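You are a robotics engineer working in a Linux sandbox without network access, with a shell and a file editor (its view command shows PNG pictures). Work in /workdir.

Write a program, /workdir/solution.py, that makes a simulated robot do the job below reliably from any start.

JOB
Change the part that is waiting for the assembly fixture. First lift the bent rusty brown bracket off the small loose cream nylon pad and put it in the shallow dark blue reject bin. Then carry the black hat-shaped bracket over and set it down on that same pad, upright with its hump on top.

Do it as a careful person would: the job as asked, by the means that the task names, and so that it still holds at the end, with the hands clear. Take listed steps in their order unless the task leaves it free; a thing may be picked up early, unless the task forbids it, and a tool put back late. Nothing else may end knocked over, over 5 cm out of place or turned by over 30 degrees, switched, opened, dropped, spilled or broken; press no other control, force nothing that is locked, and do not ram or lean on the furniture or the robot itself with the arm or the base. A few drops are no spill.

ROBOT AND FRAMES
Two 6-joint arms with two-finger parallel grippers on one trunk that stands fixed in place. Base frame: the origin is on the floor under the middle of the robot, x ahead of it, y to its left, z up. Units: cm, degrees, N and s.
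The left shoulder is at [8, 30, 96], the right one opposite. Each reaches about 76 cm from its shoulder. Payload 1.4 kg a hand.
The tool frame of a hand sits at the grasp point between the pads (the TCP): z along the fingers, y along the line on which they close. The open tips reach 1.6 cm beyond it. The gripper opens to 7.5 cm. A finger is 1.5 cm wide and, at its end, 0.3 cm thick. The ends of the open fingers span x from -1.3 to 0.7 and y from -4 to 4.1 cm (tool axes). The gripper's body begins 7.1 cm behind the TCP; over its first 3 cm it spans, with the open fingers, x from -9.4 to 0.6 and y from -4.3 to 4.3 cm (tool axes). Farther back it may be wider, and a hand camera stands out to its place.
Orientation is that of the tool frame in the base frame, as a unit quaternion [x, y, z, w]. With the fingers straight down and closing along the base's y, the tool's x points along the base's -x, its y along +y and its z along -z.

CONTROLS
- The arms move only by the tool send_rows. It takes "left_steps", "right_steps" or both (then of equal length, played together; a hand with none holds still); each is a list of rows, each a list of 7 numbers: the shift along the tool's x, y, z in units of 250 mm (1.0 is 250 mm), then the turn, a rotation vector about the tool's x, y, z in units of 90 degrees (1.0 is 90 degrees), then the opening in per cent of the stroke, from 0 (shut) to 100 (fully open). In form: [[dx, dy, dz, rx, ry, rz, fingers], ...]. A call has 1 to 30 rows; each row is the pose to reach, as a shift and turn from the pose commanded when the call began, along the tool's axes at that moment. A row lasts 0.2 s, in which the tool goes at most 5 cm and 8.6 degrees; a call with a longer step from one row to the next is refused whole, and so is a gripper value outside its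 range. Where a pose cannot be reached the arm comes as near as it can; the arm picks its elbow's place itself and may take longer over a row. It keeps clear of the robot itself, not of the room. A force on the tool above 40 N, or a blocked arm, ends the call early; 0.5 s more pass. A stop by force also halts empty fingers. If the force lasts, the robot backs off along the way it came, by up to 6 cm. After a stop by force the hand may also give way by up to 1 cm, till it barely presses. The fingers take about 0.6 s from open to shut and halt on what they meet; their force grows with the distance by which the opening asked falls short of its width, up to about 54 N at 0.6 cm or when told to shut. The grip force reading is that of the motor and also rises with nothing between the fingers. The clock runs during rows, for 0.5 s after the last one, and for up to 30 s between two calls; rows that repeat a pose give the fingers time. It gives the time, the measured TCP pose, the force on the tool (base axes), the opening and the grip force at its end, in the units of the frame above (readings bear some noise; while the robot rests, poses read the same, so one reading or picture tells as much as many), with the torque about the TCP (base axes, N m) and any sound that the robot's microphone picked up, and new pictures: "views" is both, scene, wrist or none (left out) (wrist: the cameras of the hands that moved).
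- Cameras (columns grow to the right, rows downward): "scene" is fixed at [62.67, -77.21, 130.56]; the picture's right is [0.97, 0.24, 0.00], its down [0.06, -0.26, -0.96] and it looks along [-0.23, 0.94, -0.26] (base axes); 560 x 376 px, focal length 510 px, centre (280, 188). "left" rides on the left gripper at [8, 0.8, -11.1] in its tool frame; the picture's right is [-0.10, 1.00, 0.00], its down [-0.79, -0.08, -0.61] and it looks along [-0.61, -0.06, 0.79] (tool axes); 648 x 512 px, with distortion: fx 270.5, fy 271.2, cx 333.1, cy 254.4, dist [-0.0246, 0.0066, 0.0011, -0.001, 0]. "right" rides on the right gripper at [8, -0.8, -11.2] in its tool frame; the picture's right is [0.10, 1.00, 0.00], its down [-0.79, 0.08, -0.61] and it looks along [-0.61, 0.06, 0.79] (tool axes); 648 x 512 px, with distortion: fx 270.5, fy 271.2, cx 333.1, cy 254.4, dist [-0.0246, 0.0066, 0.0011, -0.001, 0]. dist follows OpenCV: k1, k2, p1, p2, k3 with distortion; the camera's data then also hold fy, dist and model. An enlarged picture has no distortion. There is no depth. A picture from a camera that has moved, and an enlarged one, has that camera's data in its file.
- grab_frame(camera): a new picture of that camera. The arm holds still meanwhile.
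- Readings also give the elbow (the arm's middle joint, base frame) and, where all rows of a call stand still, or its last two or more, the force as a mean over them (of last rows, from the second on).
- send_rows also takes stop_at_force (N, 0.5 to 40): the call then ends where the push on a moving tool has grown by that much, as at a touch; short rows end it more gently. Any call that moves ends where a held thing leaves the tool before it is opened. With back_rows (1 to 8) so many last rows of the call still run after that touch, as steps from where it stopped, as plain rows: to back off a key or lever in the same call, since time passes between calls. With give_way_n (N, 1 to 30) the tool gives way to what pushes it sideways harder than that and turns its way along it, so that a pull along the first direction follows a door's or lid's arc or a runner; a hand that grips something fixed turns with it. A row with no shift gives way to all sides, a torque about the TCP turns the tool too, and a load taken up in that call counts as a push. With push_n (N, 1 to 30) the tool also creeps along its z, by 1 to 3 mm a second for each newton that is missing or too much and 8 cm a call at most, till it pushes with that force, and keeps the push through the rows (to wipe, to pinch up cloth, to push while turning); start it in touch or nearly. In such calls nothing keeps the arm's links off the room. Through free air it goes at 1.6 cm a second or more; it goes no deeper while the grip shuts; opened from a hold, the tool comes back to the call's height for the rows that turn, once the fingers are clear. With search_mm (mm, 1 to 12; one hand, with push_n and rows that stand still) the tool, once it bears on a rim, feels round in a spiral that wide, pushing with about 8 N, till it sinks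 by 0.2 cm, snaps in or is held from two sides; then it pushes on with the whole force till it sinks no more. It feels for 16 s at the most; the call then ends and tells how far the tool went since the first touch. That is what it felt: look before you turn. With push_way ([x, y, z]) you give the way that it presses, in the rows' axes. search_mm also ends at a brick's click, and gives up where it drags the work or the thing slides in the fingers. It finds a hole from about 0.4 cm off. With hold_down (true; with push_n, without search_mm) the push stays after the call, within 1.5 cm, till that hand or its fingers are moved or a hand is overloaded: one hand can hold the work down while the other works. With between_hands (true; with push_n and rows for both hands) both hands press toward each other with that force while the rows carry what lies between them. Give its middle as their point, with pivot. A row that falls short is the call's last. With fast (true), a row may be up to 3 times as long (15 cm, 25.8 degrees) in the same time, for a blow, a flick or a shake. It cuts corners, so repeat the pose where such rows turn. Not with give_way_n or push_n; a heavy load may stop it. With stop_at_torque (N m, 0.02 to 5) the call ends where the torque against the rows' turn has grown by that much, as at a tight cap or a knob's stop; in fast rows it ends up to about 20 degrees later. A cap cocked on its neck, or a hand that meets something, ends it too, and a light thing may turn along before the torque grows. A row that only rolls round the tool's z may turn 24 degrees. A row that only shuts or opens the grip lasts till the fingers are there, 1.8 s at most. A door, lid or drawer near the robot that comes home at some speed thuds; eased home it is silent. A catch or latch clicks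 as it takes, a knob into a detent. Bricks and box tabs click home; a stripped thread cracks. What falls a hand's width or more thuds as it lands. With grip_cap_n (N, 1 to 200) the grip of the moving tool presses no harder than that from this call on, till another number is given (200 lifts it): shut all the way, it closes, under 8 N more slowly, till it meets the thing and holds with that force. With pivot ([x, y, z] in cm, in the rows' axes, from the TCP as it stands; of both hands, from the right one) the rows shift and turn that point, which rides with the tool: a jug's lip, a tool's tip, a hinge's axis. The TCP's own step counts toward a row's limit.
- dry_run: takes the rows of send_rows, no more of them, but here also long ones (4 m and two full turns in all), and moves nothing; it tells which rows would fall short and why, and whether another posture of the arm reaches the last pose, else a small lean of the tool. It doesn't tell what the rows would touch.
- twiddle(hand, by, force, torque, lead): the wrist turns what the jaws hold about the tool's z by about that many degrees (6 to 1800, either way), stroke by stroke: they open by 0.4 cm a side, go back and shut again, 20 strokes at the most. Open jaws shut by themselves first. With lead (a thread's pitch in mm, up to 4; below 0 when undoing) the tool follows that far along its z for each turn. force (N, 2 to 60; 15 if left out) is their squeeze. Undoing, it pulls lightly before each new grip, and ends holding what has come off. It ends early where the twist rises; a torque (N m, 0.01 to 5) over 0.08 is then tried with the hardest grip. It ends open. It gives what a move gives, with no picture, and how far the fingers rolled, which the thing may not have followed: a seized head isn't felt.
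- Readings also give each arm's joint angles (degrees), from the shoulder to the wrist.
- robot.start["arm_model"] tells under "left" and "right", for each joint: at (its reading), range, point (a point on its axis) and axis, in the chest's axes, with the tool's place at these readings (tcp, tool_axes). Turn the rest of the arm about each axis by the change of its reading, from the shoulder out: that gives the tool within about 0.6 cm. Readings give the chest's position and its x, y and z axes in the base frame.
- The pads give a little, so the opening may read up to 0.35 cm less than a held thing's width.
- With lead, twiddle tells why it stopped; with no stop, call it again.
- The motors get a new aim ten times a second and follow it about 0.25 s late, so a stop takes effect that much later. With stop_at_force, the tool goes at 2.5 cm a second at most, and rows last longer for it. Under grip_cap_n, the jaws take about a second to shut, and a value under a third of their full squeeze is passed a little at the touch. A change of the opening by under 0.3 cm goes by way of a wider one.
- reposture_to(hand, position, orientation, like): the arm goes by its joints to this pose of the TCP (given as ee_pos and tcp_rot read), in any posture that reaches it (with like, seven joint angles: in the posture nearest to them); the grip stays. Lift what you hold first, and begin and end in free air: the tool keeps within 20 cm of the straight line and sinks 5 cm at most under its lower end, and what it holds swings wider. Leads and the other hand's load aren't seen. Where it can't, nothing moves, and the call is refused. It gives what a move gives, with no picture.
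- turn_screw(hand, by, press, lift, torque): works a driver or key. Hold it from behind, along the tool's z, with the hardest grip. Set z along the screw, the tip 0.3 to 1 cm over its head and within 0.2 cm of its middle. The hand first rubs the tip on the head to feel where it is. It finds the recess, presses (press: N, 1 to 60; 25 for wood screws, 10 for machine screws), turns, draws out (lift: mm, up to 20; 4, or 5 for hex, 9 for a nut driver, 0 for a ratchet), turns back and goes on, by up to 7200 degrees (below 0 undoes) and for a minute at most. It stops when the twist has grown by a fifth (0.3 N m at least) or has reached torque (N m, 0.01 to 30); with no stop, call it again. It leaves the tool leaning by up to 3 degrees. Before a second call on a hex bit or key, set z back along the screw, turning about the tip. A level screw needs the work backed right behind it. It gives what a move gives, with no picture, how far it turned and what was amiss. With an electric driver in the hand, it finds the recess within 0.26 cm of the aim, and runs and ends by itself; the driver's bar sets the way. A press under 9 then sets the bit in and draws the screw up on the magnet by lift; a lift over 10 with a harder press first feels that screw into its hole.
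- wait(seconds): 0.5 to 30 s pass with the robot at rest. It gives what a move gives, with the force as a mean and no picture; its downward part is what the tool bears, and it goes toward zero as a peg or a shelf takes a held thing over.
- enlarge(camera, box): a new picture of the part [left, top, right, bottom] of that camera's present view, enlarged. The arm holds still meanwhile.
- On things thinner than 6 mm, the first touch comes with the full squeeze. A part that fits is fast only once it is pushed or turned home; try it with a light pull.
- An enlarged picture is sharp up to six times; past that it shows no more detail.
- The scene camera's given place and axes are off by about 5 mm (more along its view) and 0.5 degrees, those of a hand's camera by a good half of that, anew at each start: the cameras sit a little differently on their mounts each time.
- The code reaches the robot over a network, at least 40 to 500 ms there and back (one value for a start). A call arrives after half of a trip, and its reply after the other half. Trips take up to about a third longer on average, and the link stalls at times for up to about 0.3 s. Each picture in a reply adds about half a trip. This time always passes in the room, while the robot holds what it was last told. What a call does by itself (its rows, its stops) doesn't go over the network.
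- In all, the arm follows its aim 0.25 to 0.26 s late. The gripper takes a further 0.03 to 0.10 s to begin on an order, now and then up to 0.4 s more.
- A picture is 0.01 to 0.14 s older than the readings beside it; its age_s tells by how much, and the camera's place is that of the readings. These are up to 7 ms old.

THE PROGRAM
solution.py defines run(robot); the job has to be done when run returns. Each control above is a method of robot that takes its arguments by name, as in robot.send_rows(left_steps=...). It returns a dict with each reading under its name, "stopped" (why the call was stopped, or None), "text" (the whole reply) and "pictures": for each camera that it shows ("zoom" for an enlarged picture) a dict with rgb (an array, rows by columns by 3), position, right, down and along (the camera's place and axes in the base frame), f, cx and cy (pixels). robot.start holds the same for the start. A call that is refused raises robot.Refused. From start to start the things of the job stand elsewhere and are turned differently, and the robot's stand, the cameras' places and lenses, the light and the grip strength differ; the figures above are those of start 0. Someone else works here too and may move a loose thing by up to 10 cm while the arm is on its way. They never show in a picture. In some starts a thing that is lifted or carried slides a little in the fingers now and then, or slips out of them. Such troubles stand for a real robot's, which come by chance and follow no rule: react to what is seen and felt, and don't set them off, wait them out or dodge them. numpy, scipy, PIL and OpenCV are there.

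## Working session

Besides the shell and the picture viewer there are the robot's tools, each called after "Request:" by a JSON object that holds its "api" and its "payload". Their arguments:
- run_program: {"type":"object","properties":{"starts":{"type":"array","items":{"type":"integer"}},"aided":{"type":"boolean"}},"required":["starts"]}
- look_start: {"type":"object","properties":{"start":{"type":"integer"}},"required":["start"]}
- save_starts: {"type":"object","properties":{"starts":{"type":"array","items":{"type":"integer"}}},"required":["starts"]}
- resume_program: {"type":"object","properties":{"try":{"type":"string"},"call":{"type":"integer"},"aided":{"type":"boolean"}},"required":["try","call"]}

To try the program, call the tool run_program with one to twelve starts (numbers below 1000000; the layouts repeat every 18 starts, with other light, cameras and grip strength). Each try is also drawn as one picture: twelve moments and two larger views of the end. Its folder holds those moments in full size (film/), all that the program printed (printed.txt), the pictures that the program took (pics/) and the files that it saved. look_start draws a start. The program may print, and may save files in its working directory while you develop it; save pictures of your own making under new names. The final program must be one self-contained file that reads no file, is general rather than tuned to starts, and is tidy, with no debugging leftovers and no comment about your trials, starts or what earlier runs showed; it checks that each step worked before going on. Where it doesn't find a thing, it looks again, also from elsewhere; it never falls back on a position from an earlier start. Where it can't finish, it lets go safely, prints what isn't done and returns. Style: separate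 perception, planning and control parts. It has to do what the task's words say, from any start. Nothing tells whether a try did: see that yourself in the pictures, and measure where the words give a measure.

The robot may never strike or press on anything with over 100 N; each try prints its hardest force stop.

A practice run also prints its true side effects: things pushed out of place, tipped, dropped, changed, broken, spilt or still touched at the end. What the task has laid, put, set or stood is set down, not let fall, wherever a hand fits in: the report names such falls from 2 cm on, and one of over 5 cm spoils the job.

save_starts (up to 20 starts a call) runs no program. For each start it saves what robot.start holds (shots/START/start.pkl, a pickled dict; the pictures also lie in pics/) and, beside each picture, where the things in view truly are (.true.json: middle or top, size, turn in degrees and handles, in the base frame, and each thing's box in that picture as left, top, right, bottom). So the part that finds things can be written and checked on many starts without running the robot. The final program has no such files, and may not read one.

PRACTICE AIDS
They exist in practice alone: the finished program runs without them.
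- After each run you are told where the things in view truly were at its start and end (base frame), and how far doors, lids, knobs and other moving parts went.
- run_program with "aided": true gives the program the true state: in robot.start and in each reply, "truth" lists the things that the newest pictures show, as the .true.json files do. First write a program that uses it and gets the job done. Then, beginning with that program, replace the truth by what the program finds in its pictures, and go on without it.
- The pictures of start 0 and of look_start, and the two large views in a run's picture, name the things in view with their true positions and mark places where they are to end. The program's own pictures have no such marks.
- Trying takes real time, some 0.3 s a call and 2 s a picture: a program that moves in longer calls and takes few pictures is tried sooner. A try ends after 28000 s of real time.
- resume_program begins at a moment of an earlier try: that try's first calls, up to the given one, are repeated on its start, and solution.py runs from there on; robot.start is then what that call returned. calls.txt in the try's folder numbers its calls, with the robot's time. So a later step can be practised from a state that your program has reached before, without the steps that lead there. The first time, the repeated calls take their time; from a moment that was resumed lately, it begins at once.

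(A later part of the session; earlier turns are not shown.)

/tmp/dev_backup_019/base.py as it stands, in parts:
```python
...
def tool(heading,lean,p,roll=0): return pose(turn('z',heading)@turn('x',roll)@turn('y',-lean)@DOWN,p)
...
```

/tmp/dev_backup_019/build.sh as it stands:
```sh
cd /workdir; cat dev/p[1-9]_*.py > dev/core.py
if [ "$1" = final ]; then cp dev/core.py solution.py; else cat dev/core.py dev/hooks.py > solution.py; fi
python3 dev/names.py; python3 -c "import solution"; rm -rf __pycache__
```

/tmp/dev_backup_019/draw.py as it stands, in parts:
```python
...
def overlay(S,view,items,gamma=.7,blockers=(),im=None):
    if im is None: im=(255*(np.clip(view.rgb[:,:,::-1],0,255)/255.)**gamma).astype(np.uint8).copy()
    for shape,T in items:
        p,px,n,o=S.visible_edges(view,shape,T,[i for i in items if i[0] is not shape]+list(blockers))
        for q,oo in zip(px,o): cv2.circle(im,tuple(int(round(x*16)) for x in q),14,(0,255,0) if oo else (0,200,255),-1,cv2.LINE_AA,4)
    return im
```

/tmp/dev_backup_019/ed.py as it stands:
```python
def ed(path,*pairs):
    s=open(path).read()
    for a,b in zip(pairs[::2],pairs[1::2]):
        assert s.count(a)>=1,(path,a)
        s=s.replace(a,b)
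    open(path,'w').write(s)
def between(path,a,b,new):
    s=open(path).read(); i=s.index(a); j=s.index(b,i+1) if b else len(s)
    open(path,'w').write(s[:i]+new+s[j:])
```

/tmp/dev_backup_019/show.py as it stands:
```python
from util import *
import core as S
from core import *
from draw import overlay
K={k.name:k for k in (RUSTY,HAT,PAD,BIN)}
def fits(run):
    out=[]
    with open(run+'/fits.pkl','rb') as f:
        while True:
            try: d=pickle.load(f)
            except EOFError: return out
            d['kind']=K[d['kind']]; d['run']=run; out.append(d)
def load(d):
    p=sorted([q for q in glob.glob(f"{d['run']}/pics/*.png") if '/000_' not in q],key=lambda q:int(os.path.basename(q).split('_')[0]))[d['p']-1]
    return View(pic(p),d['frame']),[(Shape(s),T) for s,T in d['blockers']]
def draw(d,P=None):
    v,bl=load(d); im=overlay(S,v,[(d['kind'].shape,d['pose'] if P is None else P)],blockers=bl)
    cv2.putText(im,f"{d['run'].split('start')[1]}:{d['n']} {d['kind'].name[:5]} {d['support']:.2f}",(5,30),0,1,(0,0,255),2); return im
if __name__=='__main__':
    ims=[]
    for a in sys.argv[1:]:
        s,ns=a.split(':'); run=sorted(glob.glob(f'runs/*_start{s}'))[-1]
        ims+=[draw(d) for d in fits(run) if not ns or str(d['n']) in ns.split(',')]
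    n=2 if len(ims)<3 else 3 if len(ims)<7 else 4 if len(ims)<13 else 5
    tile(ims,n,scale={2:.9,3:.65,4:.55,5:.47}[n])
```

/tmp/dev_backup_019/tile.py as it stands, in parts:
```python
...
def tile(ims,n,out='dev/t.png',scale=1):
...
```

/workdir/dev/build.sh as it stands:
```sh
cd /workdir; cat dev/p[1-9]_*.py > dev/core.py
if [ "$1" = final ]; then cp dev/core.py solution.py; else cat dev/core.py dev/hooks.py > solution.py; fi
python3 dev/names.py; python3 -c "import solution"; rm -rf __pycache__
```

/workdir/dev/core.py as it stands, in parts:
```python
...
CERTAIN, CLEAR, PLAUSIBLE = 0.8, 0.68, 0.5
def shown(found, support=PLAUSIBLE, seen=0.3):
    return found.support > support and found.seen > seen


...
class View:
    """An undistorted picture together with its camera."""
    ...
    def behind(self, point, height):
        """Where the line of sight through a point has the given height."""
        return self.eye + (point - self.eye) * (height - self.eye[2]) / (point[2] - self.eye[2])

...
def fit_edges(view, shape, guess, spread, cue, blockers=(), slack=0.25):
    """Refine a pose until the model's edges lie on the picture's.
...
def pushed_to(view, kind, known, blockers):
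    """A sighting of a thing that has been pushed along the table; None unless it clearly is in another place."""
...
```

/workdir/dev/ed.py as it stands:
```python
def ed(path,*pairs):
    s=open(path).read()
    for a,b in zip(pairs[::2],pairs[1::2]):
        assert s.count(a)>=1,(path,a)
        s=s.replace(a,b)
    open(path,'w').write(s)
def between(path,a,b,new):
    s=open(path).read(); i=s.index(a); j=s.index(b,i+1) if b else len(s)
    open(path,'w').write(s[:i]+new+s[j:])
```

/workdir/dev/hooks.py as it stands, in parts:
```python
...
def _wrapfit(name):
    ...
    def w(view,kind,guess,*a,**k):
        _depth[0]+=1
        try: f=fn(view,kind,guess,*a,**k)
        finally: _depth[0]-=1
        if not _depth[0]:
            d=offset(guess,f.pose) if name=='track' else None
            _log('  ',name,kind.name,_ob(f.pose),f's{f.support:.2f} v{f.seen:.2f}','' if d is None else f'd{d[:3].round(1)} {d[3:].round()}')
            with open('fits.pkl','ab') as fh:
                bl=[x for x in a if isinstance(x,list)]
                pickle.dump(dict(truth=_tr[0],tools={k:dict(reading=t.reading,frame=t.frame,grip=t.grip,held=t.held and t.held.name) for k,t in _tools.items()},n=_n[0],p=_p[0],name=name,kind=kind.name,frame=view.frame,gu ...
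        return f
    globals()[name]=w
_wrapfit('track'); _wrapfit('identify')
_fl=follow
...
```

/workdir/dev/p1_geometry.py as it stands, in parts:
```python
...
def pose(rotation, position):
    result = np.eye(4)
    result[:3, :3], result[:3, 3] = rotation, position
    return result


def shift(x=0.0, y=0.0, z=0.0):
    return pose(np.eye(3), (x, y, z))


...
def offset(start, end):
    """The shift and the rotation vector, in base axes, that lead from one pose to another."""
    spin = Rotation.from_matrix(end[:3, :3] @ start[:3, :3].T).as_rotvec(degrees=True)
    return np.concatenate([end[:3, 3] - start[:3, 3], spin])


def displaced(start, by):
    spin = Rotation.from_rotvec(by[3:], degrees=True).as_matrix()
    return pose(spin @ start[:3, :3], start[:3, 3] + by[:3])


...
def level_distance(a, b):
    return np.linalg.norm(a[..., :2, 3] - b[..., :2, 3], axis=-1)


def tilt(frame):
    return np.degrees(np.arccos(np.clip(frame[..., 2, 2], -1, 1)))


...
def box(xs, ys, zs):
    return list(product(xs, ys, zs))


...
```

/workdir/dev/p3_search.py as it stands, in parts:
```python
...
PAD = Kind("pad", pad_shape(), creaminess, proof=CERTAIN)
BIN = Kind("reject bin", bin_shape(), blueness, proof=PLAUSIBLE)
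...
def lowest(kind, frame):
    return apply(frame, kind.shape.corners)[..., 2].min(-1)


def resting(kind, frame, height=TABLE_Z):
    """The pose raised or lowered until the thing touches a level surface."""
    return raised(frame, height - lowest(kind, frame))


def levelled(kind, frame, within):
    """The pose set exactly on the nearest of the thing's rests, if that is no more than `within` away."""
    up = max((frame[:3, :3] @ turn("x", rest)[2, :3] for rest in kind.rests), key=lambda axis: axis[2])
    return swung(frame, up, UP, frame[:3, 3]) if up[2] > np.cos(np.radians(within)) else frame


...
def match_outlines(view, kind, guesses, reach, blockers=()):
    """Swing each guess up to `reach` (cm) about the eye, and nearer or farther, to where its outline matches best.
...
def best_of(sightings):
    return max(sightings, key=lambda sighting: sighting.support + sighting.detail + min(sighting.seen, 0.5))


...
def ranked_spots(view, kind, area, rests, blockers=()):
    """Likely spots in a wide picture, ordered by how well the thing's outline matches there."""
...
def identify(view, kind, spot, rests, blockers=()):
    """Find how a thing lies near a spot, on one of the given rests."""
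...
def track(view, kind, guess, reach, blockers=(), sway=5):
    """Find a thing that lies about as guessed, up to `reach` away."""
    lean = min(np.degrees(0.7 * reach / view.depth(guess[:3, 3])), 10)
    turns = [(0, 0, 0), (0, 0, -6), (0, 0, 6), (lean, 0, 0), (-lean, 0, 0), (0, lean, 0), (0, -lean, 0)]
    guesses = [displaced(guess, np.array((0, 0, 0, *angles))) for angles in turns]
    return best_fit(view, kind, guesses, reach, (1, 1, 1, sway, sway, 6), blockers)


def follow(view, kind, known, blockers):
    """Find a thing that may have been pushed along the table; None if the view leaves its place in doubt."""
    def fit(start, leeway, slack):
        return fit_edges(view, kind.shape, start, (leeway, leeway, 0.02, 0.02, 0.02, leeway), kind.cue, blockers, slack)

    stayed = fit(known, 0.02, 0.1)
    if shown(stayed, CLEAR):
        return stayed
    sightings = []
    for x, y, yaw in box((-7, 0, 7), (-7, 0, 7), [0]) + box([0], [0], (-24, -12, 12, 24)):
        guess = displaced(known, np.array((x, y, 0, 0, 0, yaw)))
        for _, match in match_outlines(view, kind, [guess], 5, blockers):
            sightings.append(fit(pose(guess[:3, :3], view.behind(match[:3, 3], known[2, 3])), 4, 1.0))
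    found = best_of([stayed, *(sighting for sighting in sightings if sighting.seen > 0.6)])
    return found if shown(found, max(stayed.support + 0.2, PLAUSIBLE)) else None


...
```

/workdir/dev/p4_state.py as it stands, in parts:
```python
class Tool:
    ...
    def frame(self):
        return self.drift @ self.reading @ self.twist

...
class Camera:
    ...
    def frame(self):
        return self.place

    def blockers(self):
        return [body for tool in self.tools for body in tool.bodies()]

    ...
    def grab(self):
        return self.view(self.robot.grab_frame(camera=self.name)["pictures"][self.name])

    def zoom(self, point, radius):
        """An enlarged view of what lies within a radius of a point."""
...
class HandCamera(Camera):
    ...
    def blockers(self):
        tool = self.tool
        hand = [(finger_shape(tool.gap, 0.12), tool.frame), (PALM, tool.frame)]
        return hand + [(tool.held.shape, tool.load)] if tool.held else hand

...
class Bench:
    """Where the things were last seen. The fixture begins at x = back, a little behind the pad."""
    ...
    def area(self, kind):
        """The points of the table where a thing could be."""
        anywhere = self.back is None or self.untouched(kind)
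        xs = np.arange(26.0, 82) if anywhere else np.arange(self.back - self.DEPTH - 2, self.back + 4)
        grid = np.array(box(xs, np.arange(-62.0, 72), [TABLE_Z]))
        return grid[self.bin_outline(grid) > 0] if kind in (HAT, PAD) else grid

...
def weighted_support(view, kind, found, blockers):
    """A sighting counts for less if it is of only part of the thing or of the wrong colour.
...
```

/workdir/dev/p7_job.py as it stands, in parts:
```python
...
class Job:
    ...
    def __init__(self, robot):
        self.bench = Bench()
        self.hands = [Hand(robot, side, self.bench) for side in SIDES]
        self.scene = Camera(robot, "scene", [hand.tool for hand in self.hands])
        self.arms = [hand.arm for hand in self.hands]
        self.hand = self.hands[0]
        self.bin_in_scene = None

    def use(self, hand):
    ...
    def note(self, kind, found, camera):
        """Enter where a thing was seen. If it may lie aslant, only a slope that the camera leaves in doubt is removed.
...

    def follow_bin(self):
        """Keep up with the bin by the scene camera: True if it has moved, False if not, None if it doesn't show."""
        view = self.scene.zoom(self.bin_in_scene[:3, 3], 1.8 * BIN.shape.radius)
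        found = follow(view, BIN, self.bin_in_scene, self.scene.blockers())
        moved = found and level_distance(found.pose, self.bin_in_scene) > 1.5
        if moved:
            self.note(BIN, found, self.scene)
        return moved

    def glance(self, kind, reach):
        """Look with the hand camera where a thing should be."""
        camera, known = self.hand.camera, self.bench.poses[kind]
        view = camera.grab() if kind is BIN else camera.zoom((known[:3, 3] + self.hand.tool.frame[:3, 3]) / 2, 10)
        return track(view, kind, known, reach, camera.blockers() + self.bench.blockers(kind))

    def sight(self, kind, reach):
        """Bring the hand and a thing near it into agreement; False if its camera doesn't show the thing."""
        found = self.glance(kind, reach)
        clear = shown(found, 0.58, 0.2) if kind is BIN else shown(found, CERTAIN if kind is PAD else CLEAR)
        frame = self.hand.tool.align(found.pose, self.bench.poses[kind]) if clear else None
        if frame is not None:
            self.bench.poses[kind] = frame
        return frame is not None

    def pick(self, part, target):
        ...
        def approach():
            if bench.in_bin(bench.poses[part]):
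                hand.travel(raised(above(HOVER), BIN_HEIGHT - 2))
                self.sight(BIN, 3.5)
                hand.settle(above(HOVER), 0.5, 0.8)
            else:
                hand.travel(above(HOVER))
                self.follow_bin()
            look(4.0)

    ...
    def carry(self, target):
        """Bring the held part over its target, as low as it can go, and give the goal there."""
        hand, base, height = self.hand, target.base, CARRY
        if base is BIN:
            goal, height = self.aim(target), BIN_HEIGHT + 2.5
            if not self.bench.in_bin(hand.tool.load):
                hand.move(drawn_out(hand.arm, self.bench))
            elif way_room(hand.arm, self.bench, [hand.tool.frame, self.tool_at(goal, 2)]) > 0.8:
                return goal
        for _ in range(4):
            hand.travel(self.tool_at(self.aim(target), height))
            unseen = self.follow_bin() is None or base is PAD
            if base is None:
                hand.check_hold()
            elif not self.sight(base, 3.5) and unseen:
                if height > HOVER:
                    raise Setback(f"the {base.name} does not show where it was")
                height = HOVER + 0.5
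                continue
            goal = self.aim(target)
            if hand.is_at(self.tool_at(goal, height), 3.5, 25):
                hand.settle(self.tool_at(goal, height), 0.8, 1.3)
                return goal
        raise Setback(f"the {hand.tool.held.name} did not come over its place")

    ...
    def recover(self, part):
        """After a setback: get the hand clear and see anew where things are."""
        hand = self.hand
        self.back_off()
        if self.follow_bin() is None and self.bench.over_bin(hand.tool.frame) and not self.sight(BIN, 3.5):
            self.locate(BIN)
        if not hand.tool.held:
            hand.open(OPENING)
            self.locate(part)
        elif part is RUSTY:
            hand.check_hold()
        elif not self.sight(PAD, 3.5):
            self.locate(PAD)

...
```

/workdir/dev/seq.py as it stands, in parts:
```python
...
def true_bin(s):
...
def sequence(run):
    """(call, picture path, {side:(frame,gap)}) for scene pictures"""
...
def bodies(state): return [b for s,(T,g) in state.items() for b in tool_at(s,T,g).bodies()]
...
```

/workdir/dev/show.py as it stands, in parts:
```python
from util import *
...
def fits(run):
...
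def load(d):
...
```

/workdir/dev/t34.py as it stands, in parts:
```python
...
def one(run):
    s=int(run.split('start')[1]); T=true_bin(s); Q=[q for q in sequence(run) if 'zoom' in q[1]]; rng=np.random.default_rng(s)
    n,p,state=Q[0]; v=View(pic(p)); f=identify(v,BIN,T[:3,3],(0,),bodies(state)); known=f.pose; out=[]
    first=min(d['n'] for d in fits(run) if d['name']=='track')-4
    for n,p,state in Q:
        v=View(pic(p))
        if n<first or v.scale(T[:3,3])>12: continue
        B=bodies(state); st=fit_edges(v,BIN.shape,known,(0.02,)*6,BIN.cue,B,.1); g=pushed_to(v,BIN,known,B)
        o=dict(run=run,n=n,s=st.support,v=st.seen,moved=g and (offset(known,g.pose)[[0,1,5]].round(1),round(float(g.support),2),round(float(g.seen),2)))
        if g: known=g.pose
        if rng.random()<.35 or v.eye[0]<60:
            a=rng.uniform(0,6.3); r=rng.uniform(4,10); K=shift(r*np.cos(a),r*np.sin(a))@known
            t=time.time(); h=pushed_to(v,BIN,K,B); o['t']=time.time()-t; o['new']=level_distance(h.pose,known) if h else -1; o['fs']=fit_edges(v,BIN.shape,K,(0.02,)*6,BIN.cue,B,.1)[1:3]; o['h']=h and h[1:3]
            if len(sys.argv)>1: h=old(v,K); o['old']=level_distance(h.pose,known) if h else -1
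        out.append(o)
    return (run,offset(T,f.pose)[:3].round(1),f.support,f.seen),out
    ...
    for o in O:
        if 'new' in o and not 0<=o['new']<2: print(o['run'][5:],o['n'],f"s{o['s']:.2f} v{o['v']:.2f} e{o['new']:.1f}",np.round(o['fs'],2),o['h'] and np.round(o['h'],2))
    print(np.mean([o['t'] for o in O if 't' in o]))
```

```bash
cd /workdir && for i in $(seq 55); do pgrep -f t34.py >/dev/null || break; sleep 10; done; cut -c1-200 /tmp/t34.out | head -70; ls dev/t3*.py; cat dev/t33.py
```

```text
runs/036_start301 [-0.2  0.3 -0.7] s0.70 v1.00
runs/036_start302 [-0.1  0.3 -0.1] s0.95 v0.64
runs/036_start308 [-0.5 -0.2  1.4] s0.82 v0.75
runs/037_start327 [-0.8  0.2 -0.6] s0.68 v1.00
runs/037_start328 [ 1.5  2.1 -0.1] s0.90 v0.48
runs/037_start331 [-4.5  0.3 -1.1] s0.66 v1.00
runs/044_start1048 [-1.5  0.7  2.5] s0.95 v0.36
runs/044_start1073 [ 0.3  0.1 -0.2] s0.96 v0.76
runs/044_start400 [-0.3  3.6 -1.2] s0.81 v1.00
800 [[0.   0.46 0.62 0.66 0.76 0.83]
 [0.   0.14 0.28 0.42 0.7  0.88]]
MOVED runs/036_start305 48 s0.06 v0.88 [ 2.4  7.  -2.6] 0.89 0.73
MOVED runs/037_start323 55 s0.11 v1.00 [ 2.7 -6.6  0.2] 0.86 1.0
MOVED runs/038_start335 16 s0.08 v0.76 [ 2.5 -5.1 -0.5] 0.76 0.69
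new 390 missed 106 good 273 off [ 2.  2.  2.  4.  5.  6.  6.  7.  7.  8. 12.]
old 0 missed 0 good 0 off []
036_start302 63 s0.94 v0.54 e-1.0 [0.07 0.53] None
036_start302 76 s0.94 v0.55 e-1.0 [0.08 0.6 ] None
036_start303 56 s0.97 v0.60 e-1.0 [0.03 0.56] None
036_start305 68 s0.90 v0.58 e-1.0 [0.02 0.31] None
036_start308 17 s0.77 v0.58 e-1.0 [0.03 0.48] None
036_start308 30 s0.85 v0.39 e-1.0 [0.08 0.58] None
036_start308 32 s0.92 v0.15 e-1.0 [0.39 0.19] None
036_start308 49 s0.92 v0.14 e-1.0 [0.06 0.2 ] None
036_start308 52 s0.83 v0.25 e-1.0 [0.05 0.18] None
036_start308 63 s0.94 v0.20 e-1.0 [0.34 0.26] None
036_start308 87 s0.92 v0.18 e-1.0 [0.12 0.12] None
036_start308 98 s0.92 v0.15 e-1.0 [0.05 0.12] None
036_start308 102 s0.91 v0.25 e-1.0 [0.05 0.3 ] None
036_start316 58 s0.62 v0.58 e-1.0 [0.34 0.69] None
037_start321 14 s0.91 v0.48 e-1.0 [0.07 0.67] None
037_start321 26 s0.91 v0.40 e-1.0 [0.05 0.56] None
037_start321 29 s0.91 v0.36 e5.1 [0.07 0.54] [0.58 0.72]
037_start321 41 s0.92 v0.44 e-1.0 [0.09 0.5 ] None
037_start321 46 s0.94 v0.45 e-1.0 [0.05 0.41] None
037_start321 85 s0.00 v0.00 e-1.0 [0.02 0.18] None
037_start321 96 s0.00 v0.00 e-1.0 [0. 0.] None
037_start321 101 s0.93 v0.53 e-1.0 [0.11 0.54] None
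037_start324 26 s0.91 v0.56 e12.5 [0.13 0.61] [0.52 0.68]
037_start324 39 s0.94 v0.39 e-1.0 [0.1  0.55] None
037_start324 78 s0.85 v0.24 e-1.0 [0.33 0.26] None
037_start324 89 s0.87 v0.28 e-1.0 [0.11 0.31] None
037_start324 93 s0.92 v0.57 e-1.0 [0.19 0.56] None
037_start325 14 s0.72 v0.55 e-1.0 [0.33 0.54] None
037_start325 26 s0.74 v0.49 e-1.0 [0.03 0.53] None
037_start325 31 s0.76 v0.47 e-1.0 [0.08 0.36] None
037_start325 36 s0.78 v0.22 e5.6 [0.15 0.22] [0.54 0.69]
037_start325 39 s0.97 v0.25 e-1.0 [0.02 0.35] None
037_start325 50 s0.97 v0.20 e-1.0 [0.12 0.23] None
037_start325 52 s0.76 v0.30 e-1.0 [0.05 0.49] None
037_start325 67 s0.81 v0.31 e-1.0 [0.09 0.07] None
037_start325 69 s0.96 v0.28 e-1.0 [0.05 0.63] None
037_start325 80 s0.93 v0.25 e-1.0 [0.07 0.39] None
037_start325 104 s0.97 v0.20 e-1.0 [0.08 0.26] None
037_start325 114 s0.97 v0.13 e-1.0 [0.21 0.21] None
037_start325 116 s0.87 v0.34 e-1.0 [0.04 0.34] None
037_start325 119 s0.77 v0.47 e-1.0 [0.05 0.5 ] None
037_start327 158 s0.56 v0.53 e-1.0 [0.07 0.38] None
037_start328 16 s0.95 v0.47 e-1.0 [0.03 0.29] None
037_start328 19 s0.75 v0.22 e-1.0 [0.13 0.28] None
037_start328 33 s0.29 v0.32 e-1.0 [0.07 0.36] None
037_start328 36 s0.33 v0.36 e-1.0 [0.08 0.37] None
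037_start328 51 s0.34 v0.35 e-1.0 [0.07 0.59] None
037_start328 56 s0.00 v0.00 e-1.0 [0.49 0.12] None
037_start328 59 s0.98 v0.10 e-1.0 [0.05 0.25] None
037_start328 65 s0.98 v0.30 e-1.0 [0.16 0.27] None
037_start328 68 s0.00 v0.00 e-1.0 [0.03 0.17] None
037_start328 79 s0.00 v0.00 e-1.0 [0.05 0.38] None
037_start328 82 s0.88 v0.46 e-1.0 [0.11 0.75] None
037_start328 86 s0.88 v0.46 e-1.0 [0.06 0.29] None
dev/t3.py
dev/t30.py
dev/t31.py
dev/t32.py
dev/t33.py
dev/t34.py
dev/t35.py
from show import *
L=[]
for run in sorted(glob.glob('runs/0[1-9]*')):
    if int(run[5:8])<15 or not os.path.exists(run+'/fits.pkl'): continue
    L+=[d for d in fits(run) if d['kind'] is BIN and d['name']=='track' and d['frame'][2,3]<121]
print(len(L)); print(np.percentile([[d['support'],d['seen'],tilt(d['pose'])] for d in L],[0,2,5,10,25,50,75,90,95,100],axis=0).T.round(2))
B=[d for d in L if d['support']<=.68 or d['seen']<=.3 or tilt(d['pose'])>10]
for d in B: print(d['run'][5:],d['n'],f"s{d['support']:.2f} v{d['seen']:.2f} t{tilt(d['pose']):.0f}",offset(d['guess'],d['pose'])[:3].round())
tile([draw(d) for d in B][-20:],5,scale=.45)
```

```bash
cd /workdir && grep -v "e-1.0" /tmp/t34.out | tail -13 | cut -c1-150; sed -i 's/return found if shown(found, max(stayed.support + 0.2, PLAUSIBLE)) else None/return found if shown(found, max(stayed.support + 0.2, 0.6)) else None/' dev/p3_search.py && sh dev/build.sh && cat > dev/t36.py <<'E'
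from show import *
from multiprocessing import Pool
L=[]
for run in sorted(glob.glob('runs/0*')):
    if int(run[5:8])<33 or not os.path.exists(run+'/fits.pkl'): continue
    L+=[d for d in fits(run) if d['kind'] is BIN and d['name']=='track' and d['frame'][2,3]<121 and d['support']>.6 and tilt(d['pose'])<12]
def one(i):
    d=L[i]; v,bl=load(d); rng=np.random.default_rng(i); P=d['pose']; G=resting(BIN,levelled(BIN,P,45)); out=[]
    for k in range(3):
        a=rng.uniform(0,6.3); r=rng.uniform(4,10); K=shift(r*np.cos(a),r*np.sin(a))@G
        f=track(v,BIN,K,3.5,bl); out.append((r,level_distance(f.pose,P),f.support,f.seen,tilt(f.pose)))
    b=Bench(); b.back=58; spots=ranked_spots(v,BIN,b.area(BIN),(0,),bl); o2=[]
    for s in spots[:3]:
        f=identify(v,BIN,s,(0,),bl); o2.append((level_distance(shift(*s),P),level_distance(f.pose,P),weighted_support(v,BIN,f,bl),tilt(f.pose)))
    return out,o2
if __name__=='__main__':
    with Pool(2) as p: R=p.map(one,range(len(L)))
    A=np.array([x for r,_ in R for x in r]); ok=(A[:,2]>.58)&(A[:,3]>.2)&(A[:,4]<14)
    print(len(A),'accepted',ok.sum(),'good',(ok&(A[:,1]<1.5)).sum()); print(A[ok&(A[:,1]>=1.5)].round(2))
    bad=0
    for i,(_,o) in enumerate(R):
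        o=np.array(o).reshape(-1,4); c=o[o[:,3]<15]
        if not len(c) or c[c[:,2].argmax(),1]>1.5 or c[:,2].max()<.5: bad+=1; print(L[i]['run'][5:],L[i]['n'],o.round(2).tolist())
    print(bad,len(R))
E
timeout 570 python3 dev/t36.py
```

```text
old 0 missed 0 good 0 off []
037_start321 29 s0.91 v0.36 e5.1 [0.07 0.54] [0.58 0.72]
037_start324 26 s0.91 v0.56 e12.5 [0.13 0.61] [0.52 0.68]
037_start325 36 s0.78 v0.22 e5.6 [0.15 0.22] [0.54 0.69]
037_start329 54 s0.96 v0.48 e2.2 [0.09 0.46] [0.57 0.64]
037_start329 88 s0.95 v0.54 e2.2 [0.1  0.57] [0.55 0.66]
037_start329 99 s0.96 v0.55 e2.3 [0.1  0.64] [0.54 0.69]
044_start1010 97 s0.80 v0.31 e6.3 [0.39 0.25] [0.59 0.69]
044_start1048 14 s0.94 v0.36 e6.8 [0.06 0.46] [0.54 0.68]
044_start1048 124 s0.51 v0.35 e6.9 [0.18 0.4 ] [0.53 0.66]
044_start400 19 s0.86 v0.52 e8.1 [0.1  0.55] [0.76 0.69]
044_start400 79 s0.67 v0.54 e4.1 [0.08 0.71] [0.68 0.67]
1.7310320022778634
201 accepted 167 good 111
[[ 6.6   4.02  0.66  0.39  7.29]
 [ 8.85  4.25  0.93  0.33  5.36]
 [ 9.38  1.98  0.87  0.43  4.04]
 [ 9.92  7.61  0.83  0.37 12.32]
 [ 8.73  4.42  0.86  0.41  9.39]
 [ 9.49  5.62  0.58  0.46  3.36]
 [ 9.57  3.75  0.58  0.33 10.52]
 [ 9.68  6.43  0.71  0.35 11.63]
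 [ 5.08  3.22  0.9   0.39  6.55]
 [ 9.13  7.35  0.76  0.37  1.92]
 [ 8.89  6.42  0.91  0.38 10.16]
 [ 6.09  4.45  0.89  0.38  8.71]
 [ 9.56  7.4   0.58  0.25  7.41]
 [ 8.31  2.76  0.89  0.38  5.3 ]
 [ 7.64  2.4   0.72  0.43  1.49]
 [ 9.88  6.01  0.67  0.53 11.16]
 [ 9.12  1.7   0.61  0.39  4.62]
 [ 6.43  2.42  0.76  0.33  7.94]
 [ 8.28  5.32  0.6   0.39  7.8 ]
 [ 7.29  3.57  0.91  0.34  4.59]
 [ 5.98  3.59  0.65  0.39  8.19]
 [ 4.12  2.63  0.9   0.32  1.88]
 [ 7.56  4.7   0.62  0.36 12.75]
 [ 9.83  4.54  0.66  0.29  4.88]
 [ 7.41  1.88  0.82  0.44  1.19]
 [ 6.15  1.77  0.91  0.38  3.06]
 [ 6.7   1.85  0.69  0.32  2.55]
 [ 8.75  2.54  0.67  0.39  5.26]
 [ 9.53  4.37  0.65  0.45  2.5 ]
 [ 8.61  7.29  0.59  0.44  1.08]
 [ 9.04  2.8   0.62  0.38  7.3 ]
 [ 5.55  3.51  0.92  0.35  2.69]
 [ 9.14  3.54  0.92  0.35  2.75]
 [ 8.87  2.35  0.63  0.52  1.31]
 [ 8.52  3.6   0.6   0.45  1.79]
 [ 7.57  9.21  0.97  0.36  3.72]
 [ 7.56  1.84  0.63  0.37  5.12]
 [ 7.74  1.72  0.7   0.38  5.05]
 [ 5.84  1.96  0.7   0.36  1.15]
 [ 5.34  4.11  0.65  0.3   3.58]
 [ 9.81  1.87  0.76  0.36  7.92]
 [ 8.31  8.55  0.6   0.46  4.12]
 [ 7.11  3.6   0.58  0.5   2.13]
 [ 7.46  3.9   0.61  0.41  2.87]
 [ 9.22  3.72  0.84  0.39  7.42]
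 [ 8.52  2.34  0.61  0.37  5.35]
 [ 8.35  2.52  0.68  0.39  2.31]
 [ 9.28  7.37  0.61  0.45  2.75]
 [ 4.96  1.99  0.82  0.36  3.41]
 [ 9.94  4.37  0.6   0.34  8.47]
 [ 8.25  5.32  0.88  0.23  4.6 ]
 [ 9.98  8.74  0.66  0.34 11.04]
 [ 8.49  2.08  0.75  0.38  5.88]
 [ 9.56  2.6   0.72  0.38  3.35]
 [ 7.03  2.64  0.69  0.38  2.56]
 [ 7.14  6.55  0.59  0.51  7.54]]
033_start270 60 [[6.0, 3.84, 0.34, 12.57], [21.02, 22.55, 0.25, 9.45]]
033_start271 62 [[2.8, 0.54, 0.45, 3.24]]
034_start268 65 [[40.16, 39.39, 0.55, 12.25], [16.12, 18.57, 0.5, 8.5]]
034_start270 62 [[7.86, 1.26, 0.29, 20.11], [10.95, 7.76, 0.54, 5.94]]
035_start268 69 [[21.15, 19.88, 0.47, 13.22], [16.38, 19.49, 0.23, 5.76]]
036_start302 60 [[8.3, 19.54, 0.28, 31.47], [46.95, 50.93, 0.48, 12.13]]
036_start305 65 [[8.84, 6.97, 0.47, 5.3], [21.85, 24.51, 0.29, 7.86]]
036_start308 69 [[14.49, 21.63, 0.45, 26.54], [19.78, 13.78, 0.13, 19.43]]
036_start311 65 [[4.46, 0.23, 0.58, 2.18], [16.44, 19.05, 0.67, 5.28], [23.95, 28.61, 0.73, 8.93]]
036_start316 62 [[12.48, 7.42, 0.52, 2.89], [2.95, 2.85, 0.62, 0.47]]
037_start320 63 [[51.53, 42.13, 0.55, 14.49], [8.83, 18.24, 0.27, 30.21]]
037_start321 64 [[16.17, 11.81, 0.44, 9.39], [4.21, 3.34, 0.54, 10.82], [37.47, 38.25, 0.6, 13.83]]
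037_start322 67 [[15.55, 9.95, 0.48, 8.09], [13.41, 15.23, 0.32, 10.74], [11.57, 7.26, 0.39, 8.03]]
037_start323 109 [[13.7, 14.59, 0.53, 2.42], [29.53, 29.31, 0.65, 2.64], [40.62, 37.53, 0.68, 4.95]]
037_start324 58 [[31.98, 35.96, 0.47, 11.24]]
037_start326 71 [[16.49, 16.74, 0.32, 1.14], [4.08, 0.63, 0.45, 2.93]]
037_start330 69 [[1.01, 0.02, 0.6, 1.23], [104.67, 104.05, 0.47, 2.64], [117.65, 106.84, 0.7, 4.58]]
038_start335 121 [[14.71, 25.05, 0.37, 25.08], [15.97, 8.6, 0.4, 8.38], [10.85, 8.79, 0.39, 30.52]]
038_start336 70 [[23.7, 29.44, 0.49, 3.56], [11.73, 3.36, 0.41, 4.76], [8.85, 12.44, 0.38, 11.44]]
038_start337 117 [[9.48, 7.92, 0.36, 29.43], [17.08, 9.34, 0.45, 15.04]]
038_start338 68 [[6.63, 6.69, 0.64, 9.96]]
038_start340 110 [[9.4, 7.46, 0.46, 0.75], [7.01, 6.35, 0.43, 10.84], [105.76, 98.81, 0.63, 1.61]]
038_start341 95 [[10.7, 8.21, 0.32, 11.64], [15.58, 12.57, 0.3, 8.08], [101.4, 101.28, 0.81, 2.29]]
038_start342 66 [[3.86, 0.97, 0.49, 5.68]]
044_start1004 57 [[7.17, 7.44, 0.62, 2.41]]
044_start1012 70 [[12.37, 17.28, 0.4, 14.61]]
044_start1013 70 [[3.7, 0.71, 0.56, 1.92], [22.15, 24.16, 0.63, 7.68]]
044_start1028 133 [[11.93, 7.79, 0.47, 10.18]]
044_start1043 77 [[8.5, 5.23, 0.51, 2.84], [19.73, 12.81, 0.48, 11.58]]
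044_start1048 118 [[5.2, 1.48, 0.49, 6.38], [15.63, 19.18, 0.43, 7.1]]
044_start1071 125 [[10.77, 5.07, 0.37, 8.58], [7.22, 1.74, 0.57, 4.96]]
044_start1074 69 [[12.2, 17.18, 0.33, 24.32], [13.06, 17.94, 0.37, 24.89], [46.34, 55.3, 0.5, 2.53]]
044_start400 101 [[12.69, 13.49, 0.26, 7.85], [8.47, 19.32, 0.22, 27.67]]
33 67
```

```bash
cd /workdir && cat > dev/t37.py <<'E'
from t36 import *
import time
def one(i):
    d=L[i]; v,bl=load(d); rng=np.random.default_rng(i); P=d['pose']; G=resting(BIN,levelled(BIN,P,45)); out=[]
    for k in range(3):
        a=rng.uniform(0,6.3); r=rng.uniform(4,10)*(k>0); K=shift(r*np.cos(a),r*np.sin(a))@(G if k else d['guess']); t=time.time()
        F=[track(v,BIN,shift(x,y)@K,3.5,bl) for x,y in product((0,-6,6),repeat=2)]
        out.append([(r,level_distance(f.pose,P),f.support,f.seen,tilt(f.pose),f.detail,time.time()-t,lowest(BIN,f.pose)) for f in F])
    return out
if __name__=='__main__':
    with Pool(2) as p: R=np.array(p.map(one,range(len(L))))
    np.save('/tmp/t37.npy',R)
E
timeout 575 python3 dev/t37.py; python3 - <<'E'
import numpy as np
np.set_printoptions(suppress=True,linewidth=200)
R=np.load('/tmp/t37.npy'); print(R.shape,R[...,6].mean())
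sc=R[...,2]+R[...,5]+np.minimum(R[...,3],.5)-5*(R[...,4]>14)
B=np.take_along_axis(R,sc.argmax(-1)[...,None,None],2)[:,:,0]
print('unmoved bad',B[:,0][B[:,0,1]>1.5].round(2)); M=B[:,1:].reshape(-1,8); print(len(M),'moved bad\n',M[M[:,1]>1.5].round(2))
print('detail true',np.percentile(R[:,0,0,5],[0,5,25,50]).round(2))
F=R[:,1:,0].reshape(-1,8); F=F[(F[:,1]>2.5)&(F[:,2]>.58)&(F[:,4]<14)]; print('detail false',np.percentile(F[:,5],[50,75,95,100]).round(2))
E
```

```text
(67, 3, 9, 8) 2.733963809532642
unmoved bad [[ 0.    1.81  0.9   0.38  1.53  0.69  3.11 90.22]
 [ 0.    2.54  0.93  0.37  3.6   0.79  3.25 88.75]
 [ 0.    2.28  0.97  0.21  1.77  0.67  2.57 91.36]
 [ 0.    2.75  0.95  0.34  3.63  0.8   3.48 88.84]
 [ 0.    4.42  0.97  0.33  2.91  0.71  2.6  89.8 ]
 [ 0.    6.35  0.97  0.35  3.56  0.74  2.53 89.64]
 [ 0.    8.65  0.93  0.22  9.32  0.83  3.24 88.58]
 [ 0.    6.37  0.97  0.33  2.28  0.71  2.63 89.34]
 [ 0.    2.01  0.97  0.32  3.79  0.8   2.57 88.61]
 [ 0.    1.51  0.94  0.5   0.79  0.64  2.92 89.47]]
134 moved bad
 [[ 5.71  2.56  0.93  0.37  3.61  0.79  3.26 88.75]
 [ 6.3   1.56  0.91  0.36  2.8   0.73  2.96 89.01]
 [ 4.68 13.19  0.94  0.18  3.33  0.91  3.48 92.02]
 [ 7.04  3.81  0.97  0.2   0.95  0.72  2.72 92.1 ]
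 [ 7.42  3.81  0.97  0.2   1.14  0.74  2.59 92.07]
 [ 6.21 14.9   0.89  0.21  7.68  0.9   4.46 90.11]
 [ 5.16  1.79  0.77  0.44  1.38  0.67  2.51 89.13]
 [ 7.29 14.53  0.98  0.25 11.19  0.88  3.93 88.25]
 [ 6.15  7.78  0.98  0.31  6.64  0.82  4.1  88.66]
 [ 6.42  1.89  0.78  0.47  3.73  0.49  3.25 90.01]
 [ 7.46  2.87  0.94  0.34  2.41  0.72  2.51 89.32]
 [ 6.73  2.87  0.94  0.34  2.38  0.71  2.57 89.33]
 [ 6.26 13.03  0.94  0.19  5.21  0.94  3.01 93.37]
 [ 4.96  8.36  0.92  0.24  2.99  0.82  3.1  91.09]]
detail true [0.57 0.63 0.68 0.69]
detail false [0.5  0.59 0.75 0.84]
```

```bash
cd /workdir && python3 - <<'E'
import numpy as np
np.set_printoptions(suppress=True,linewidth=200)
R=np.load('/tmp/t37.npy')
for margin in (0.05,0.1,0.15,0.2):
  for seen in (.26,.3):
    q=R[...,2]+R[...,5]
    ok=(R[...,3]>seen)&(R[...,4]<12)&(q>q[...,:1]+margin); ok[...,0]=True
    sc=np.where(ok,q+np.minimum(R[...,3],.5),-9)
    B=np.take_along_axis(R,sc.argmax(-1)[...,None,None],2)[:,:,0]; M=B[:,1:].reshape(-1,8); acc=(M[:,2]>.58)&(M[:,3]>.2)&(M[:,4]<14)
    print(margin,seen,'unmoved bad',B[:,0][B[:,0,1]>1.5][:,1].round(1),'moved rej',(~acc).sum(),'bad',np.sort(M[acc&(M[:,1]>2)][:,1]).round(1))
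print(R[:,0,0][(R[:,0,:,2]+R[:,0,:,5]).max(1)>R[:,0,0,2]+R[:,0,0,5]+.12].round(2))
print(np.flatnonzero((R[:,0,:,2]+R[:,0,:,5]).max(1)>R[:,0,0,2]+R[:,0,0,5]+.12))
E
```

```text
0.05 0.26 unmoved bad [2.5 2.7 6.4 2. ] moved rej 2 bad [ 2.6  2.8  2.9  2.9  7.8 11.3]
0.05 0.3 unmoved bad [2.5 2.7 6.4 2. ] moved rej 2 bad [ 2.6  2.8  2.9  2.9  7.8 11.3]
0.1 0.26 unmoved bad [2.5 2.7 2. ] moved rej 2 bad [ 2.6  2.6  2.8  2.9  2.9  3.6 11.3]
0.1 0.3 unmoved bad [2.5 2.7 2. ] moved rej 2 bad [ 2.6  2.6  2.9  2.9  3.6  5.3 11.3]
0.15 0.26 unmoved bad [2.7 6.3] moved rej 2 bad [ 2.6  2.6  2.9  2.9  3.5  3.6  5.3 11.3]
0.15 0.3 unmoved bad [2.7] moved rej 2 bad [ 2.6  2.6  2.9  2.9  3.5  3.6  5.3 11.3]
0.2 0.26 unmoved bad [6.3] moved rej 2 bad [ 2.6  2.6  2.9  2.9  3.5  3.6  5.3  7.8 11.3]
0.2 0.3 unmoved bad [] moved rej 2 bad [ 2.6  2.6  2.9  2.9  3.5  3.6  5.3 11.3]
[[ 0.    0.    0.83  0.39  1.99  0.74  3.25 89.33]
 [ 0.    0.    0.73  0.26  3.01  0.69  2.57 89.82]
 [ 0.    0.    0.66  0.48  1.68  0.64  3.17 89.21]
 [ 0.    0.    0.86  0.38  1.88  0.74  3.48 89.43]
 [ 0.    0.    0.88  0.44  0.44  0.78  2.99 91.53]
 [ 0.    0.    0.82  0.36  1.04  0.72  3.24 89.83]
 [ 0.    0.    0.87  0.37  2.96  0.67  2.91 89.29]
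 [ 0.    0.01  0.86  0.37  4.13  0.69  3.91 89.43]
 [ 0.    0.7   0.84  0.35  1.97  0.78  2.57 89.21]
 [ 0.    0.25  0.96  0.32  3.41  0.62  2.42 89.42]]
[ 5 24 25 26 33 51 52 57 58 61]
```

```bash
cd /workdir && python3 - <<'E'
import sys; sys.path.insert(0,'dev')
from ed import *
ed('dev/p3_search.py','def follow(view','''def track_widely(view, kind, guess, reach, blockers):
    """Track an upright thing that may have been pushed well away; in another place it has to fit clearly better."""
    first, *others = (track(view, kind, shift(x, y) @ guess, reach, blockers) for x, y in product((0, -6, 6), repeat=2))
    better = [other for other in others if other.support + other.detail > first.support + first.detail + 0.15]
    return best_of([first, *(other for other in better if shown(other) and tilt(other.pose) < 12)])


def follow(view''',
'''    found = best_of([stayed, *(sighting for sighting in sightings if sighting.seen > 0.6)])
    return found if shown(found, max(stayed.support + 0.2, 0.6)) else None
''','''    found = best_of([stayed, *(other for other in sightings if shown(other, 0.6, 0.6) or shown(other, CERTAIN, 0.35))])
    return found if found.support > stayed.support + 0.2 else None
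''')
between('dev/p7_job.py','    def follow_bin','    def sight','''    def follow_bin(self):
        """Check with the scene camera whether the bin has left its place, and if so note the new one; True if so."""
        view = self.scene.zoom(self.bin_in_scene[:3, 3], 1.8 * BIN.shape.radius)
        found = follow(view, BIN, self.bin_in_scene, self.scene.blockers())
        self.bin_in_doubt = found is None
        if self.bin_in_doubt or level_distance(found.pose, self.bin_in_scene) < 1.5:
            return False
        self.note(BIN, found, self.scene)
        return True

    def glance(self, kind, reach):
        """Look with the hand camera where a thing should be."""
        camera, known = self.hand.camera, self.bench.poses[kind]
        view = camera.grab() if kind is BIN else camera.zoom((known[:3, 3] + self.hand.tool.frame[:3, 3]) / 2, 10)
        find = track_widely if kind is BIN and self.bin_in_doubt else track
        return find(view, kind, known, reach, camera.blockers() + self.bench.blockers(kind))

''')
ed('dev/p7_job.py',
'        self.bin_in_scene = None\n','        self.bin_in_scene, self.bin_in_doubt = None, False\n',
'''            unseen = self.follow_bin() is None or base is PAD
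''','''            self.follow_bin()
''',
'elif not self.sight(base, 3.5) and unseen:','elif not self.sight(base, 3.5) and (base is PAD or self.bin_in_doubt):',
'''        if self.follow_bin() is None and self.bench.over_bin''','''        self.follow_bin()
        if self.bin_in_doubt and self.bench.over_bin''')
ed('dev/hooks.py',"_wrapfit('track');","_wrapfit('track'); _wrapfit('track_widely');","if name=='track' else","if 'track' in name else")
ed('dev/t34.py','g=pushed_to(v,BIN,known,B)','g=follow(v,BIN,known,B); doubt=g is None; g=g if g and level_distance(g.pose,known)>1.5 else None','h=pushed_to(v,BIN,K,B)','h=follow(v,BIN,K,B)',"o=dict(run=run,","o=dict(doubt=doubt,run=run,","    print(np.mean([o['t']","    print('doubt',np.mean([o['doubt'] for o in O]),np.mean([o['t']","not 0<=o['new']<2","o['new']>=2")
E
sh dev/build.sh; (nohup python3 dev/t34.py > /tmp/t34.out 2>&1 &) ; sleep 575
```

```text
(no output)
```

```bash
cd /workdir && for i in $(seq 55); do pgrep -f dev/t34.py >/dev/null || break; sleep 10; done; cut -c1-200 /tmp/t34.out | tail -n +10 | head -50
```

```text
800 [[0.   0.46 0.63 0.66 0.76 0.83]
 [0.   0.14 0.29 0.44 0.7  0.88]]
MOVED runs/036_start305 48 s0.06 v0.88 [ 2.4  7.  -2.6] 0.89 0.73
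MOVED runs/037_start323 55 s0.11 v1.00 [ 2.7 -6.6  0.2] 0.86 1.0
MOVED runs/038_start335 16 s0.08 v0.76 [ 2.5 -5.1 -0.5] 0.76 0.69
MOVED runs/044_start400 123 s0.60 v0.17 [-6.5  4.1 24. ] 0.95 0.48
new 390 missed 62 good 324 off [ 4.  4.  8. 13.]
old 0 missed 0 good 0 off []
044_start400 34 s0.74 v0.41 e13.2 [0.18 0.29] [0.89 0.46]
044_start400 57 s0.65 v0.52 e4.1 [0.33 0.6 ] [0.69 0.64]
044_start400 79 s0.67 v0.54 e4.1 [0.08 0.71] [0.68 0.67]
044_start400 141 s0.74 v0.64 e7.7 [0.13 0.43] [0.84 0.43]
doubt 0.1525 1.5860469072293013
```

```bash
cd /workdir && grep "reject bin" runs/044_start400/log.txt | cut -c1-140 | head; python3 - <<'E'
import sys; sys.path.insert(0,'dev')
from seq import *
run='runs/044_start400'; T=true_bin(400); print(T[:3,3],np.degrees(np.arctan2(T[1,0],T[0,0])))
Q=[q for q in sequence(run) if 'zoom' in q[1]]; v=View(pic(Q[0][1])); B=bodies(Q[0][2]); f=identify(v,BIN,T[:3,3],(0,),B); print(offset(T,f.pose).round(1),f[1:])
g=track(v,BIN,T,1.5,B,1); print(offset(T,g.pose).round(1),g[1:])
_,p,state=[q for q in Q if q[0]==123][0]; v2=View(pic(p)); h=follow(v2,BIN,f.pose,bodies(state))
tile([overlay(S,v,[(BIN.shape,f.pose)],blockers=B),overlay(S,v,[(BIN.shape,g.pose)],blockers=B),overlay(S,v2,[(BIN.shape,h.pose)],blockers=bodies(state))],3,scale=.9)
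E
```

```text
[7 11s]    identify reject bin [48.9 27.6 93.8] y167 t1 s0.81 v1.00 
[34 67s]    track reject bin [46.8 30.  93.6] y168 t1 s0.47 v1.00 d[-2.1  2.4 -0.2] [-0.  1.  1.]
[34 67s]    identify reject bin [42.5 30.7 95.2] y10 t2 s0.57 v1.00 
[49 86s]    track reject bin [47.6 29.7 93.4] y167 t1 s0.53 v1.00 d[-1.3  2.1 -0.4] [0. 1. 1.]
[49 86s]    identify reject bin [47.1 37.4 93.3] y101 t4 s0.58 v1.14 
[57 109s]    track reject bin [49.  29.  93.4] y166 t1 s0.58 v1.00 d[ 0.   1.4 -0.5] [ 1. -0. -0.]
[57 109s]    identify reject bin [49.  29.1 93.4] y166 t1 s0.59 v1.00 
[66 120s]    track reject bin [48.9 27.1 94. ] y167 t1 s0.51 v1.00 d[-0.1 -0.6  0.2] [-0.  0.  0.]
[66 120s]    identify reject bin [47.2 37.4 93. ] y100 t3 s0.55 v1.00 
[66 120s] GOAL reject bin [48.8 31.6 92.4] h76 r-0 l36 [49.  32.2 91.5] y77 t0 c1.6 sp3.9 rm3.3
[49.2 24.  95. ] 167.0
[-0.3  3.6 -1.2  0.5 -0.5 -0.5] (np.float32(0.8110734), np.float64(1.0), np.float32(0.76474667))
[-0.3  3.3 -1.1  0.5 -0.6 -0.5] (np.float32(0.8117825), np.float64(1.0), np.float32(0.7551992))
```

View /workdir/dev/t.png

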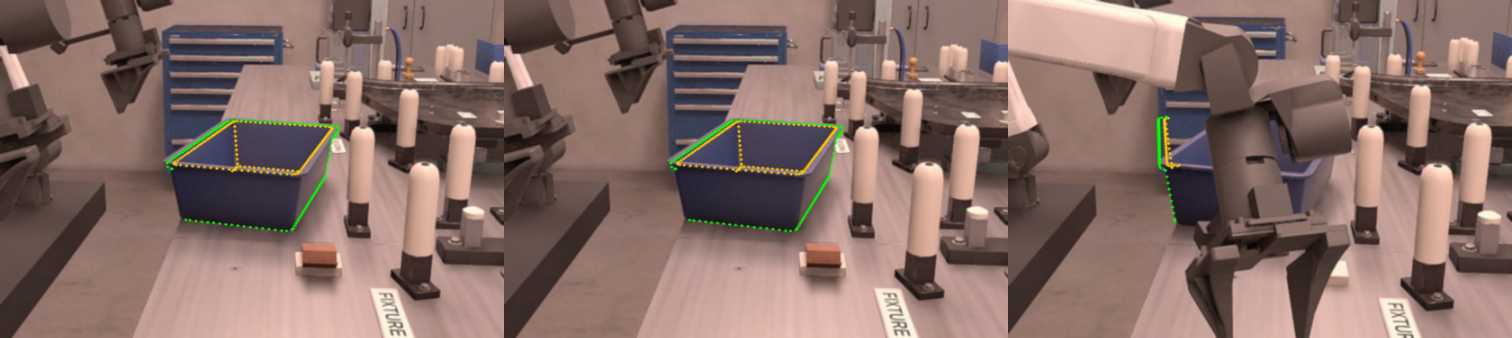

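```bash
cd /workdir && python3 - <<'E'
import sys; sys.path.insert(0,'dev')
from ed import *
between('dev/p3_search.py','def follow(view','def colour_match','''def follow(view, kind, known, blockers):
    """Find a thing that may have been pushed along the table; None if the view leaves its place in doubt.

    The less of it shows in a new place, the better that has to fit.
    """
    def fit(start, leeway, slack):
        return fit_edges(view, kind.shape, start, (leeway, leeway, 0.02, 0.02, 0.02, leeway), kind.cue, blockers, slack)

    stayed = fit(known, 0.02, 0.1)
    if shown(stayed, CLEAR):
        return stayed
    sightings, least = [], max(stayed.support + 0.2, PLAUSIBLE)
    for x, y, yaw in box((-7, 0, 7), (-7, 0, 7), [0]) + box([0], [0], (-12, 12)):
        guess = displaced(known, np.array((x, y, 0, 0, 0, yaw)))
        for _, match in match_outlines(view, kind, [guess], 5, blockers):
            found = fit(pose(guess[:3, :3], view.behind(match[:3, 3], known[2, 3])), 4, 1.0)
            if shown(found, least + 0.5 * (1 - found.seen), 0.35):
                sightings.append(found)
    if sightings:
        return best_of(sightings)
    return stayed if shown(stayed, 0.6, 0.6) else None


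''')
E
sh dev/build.sh
```

```text
(no output)
```

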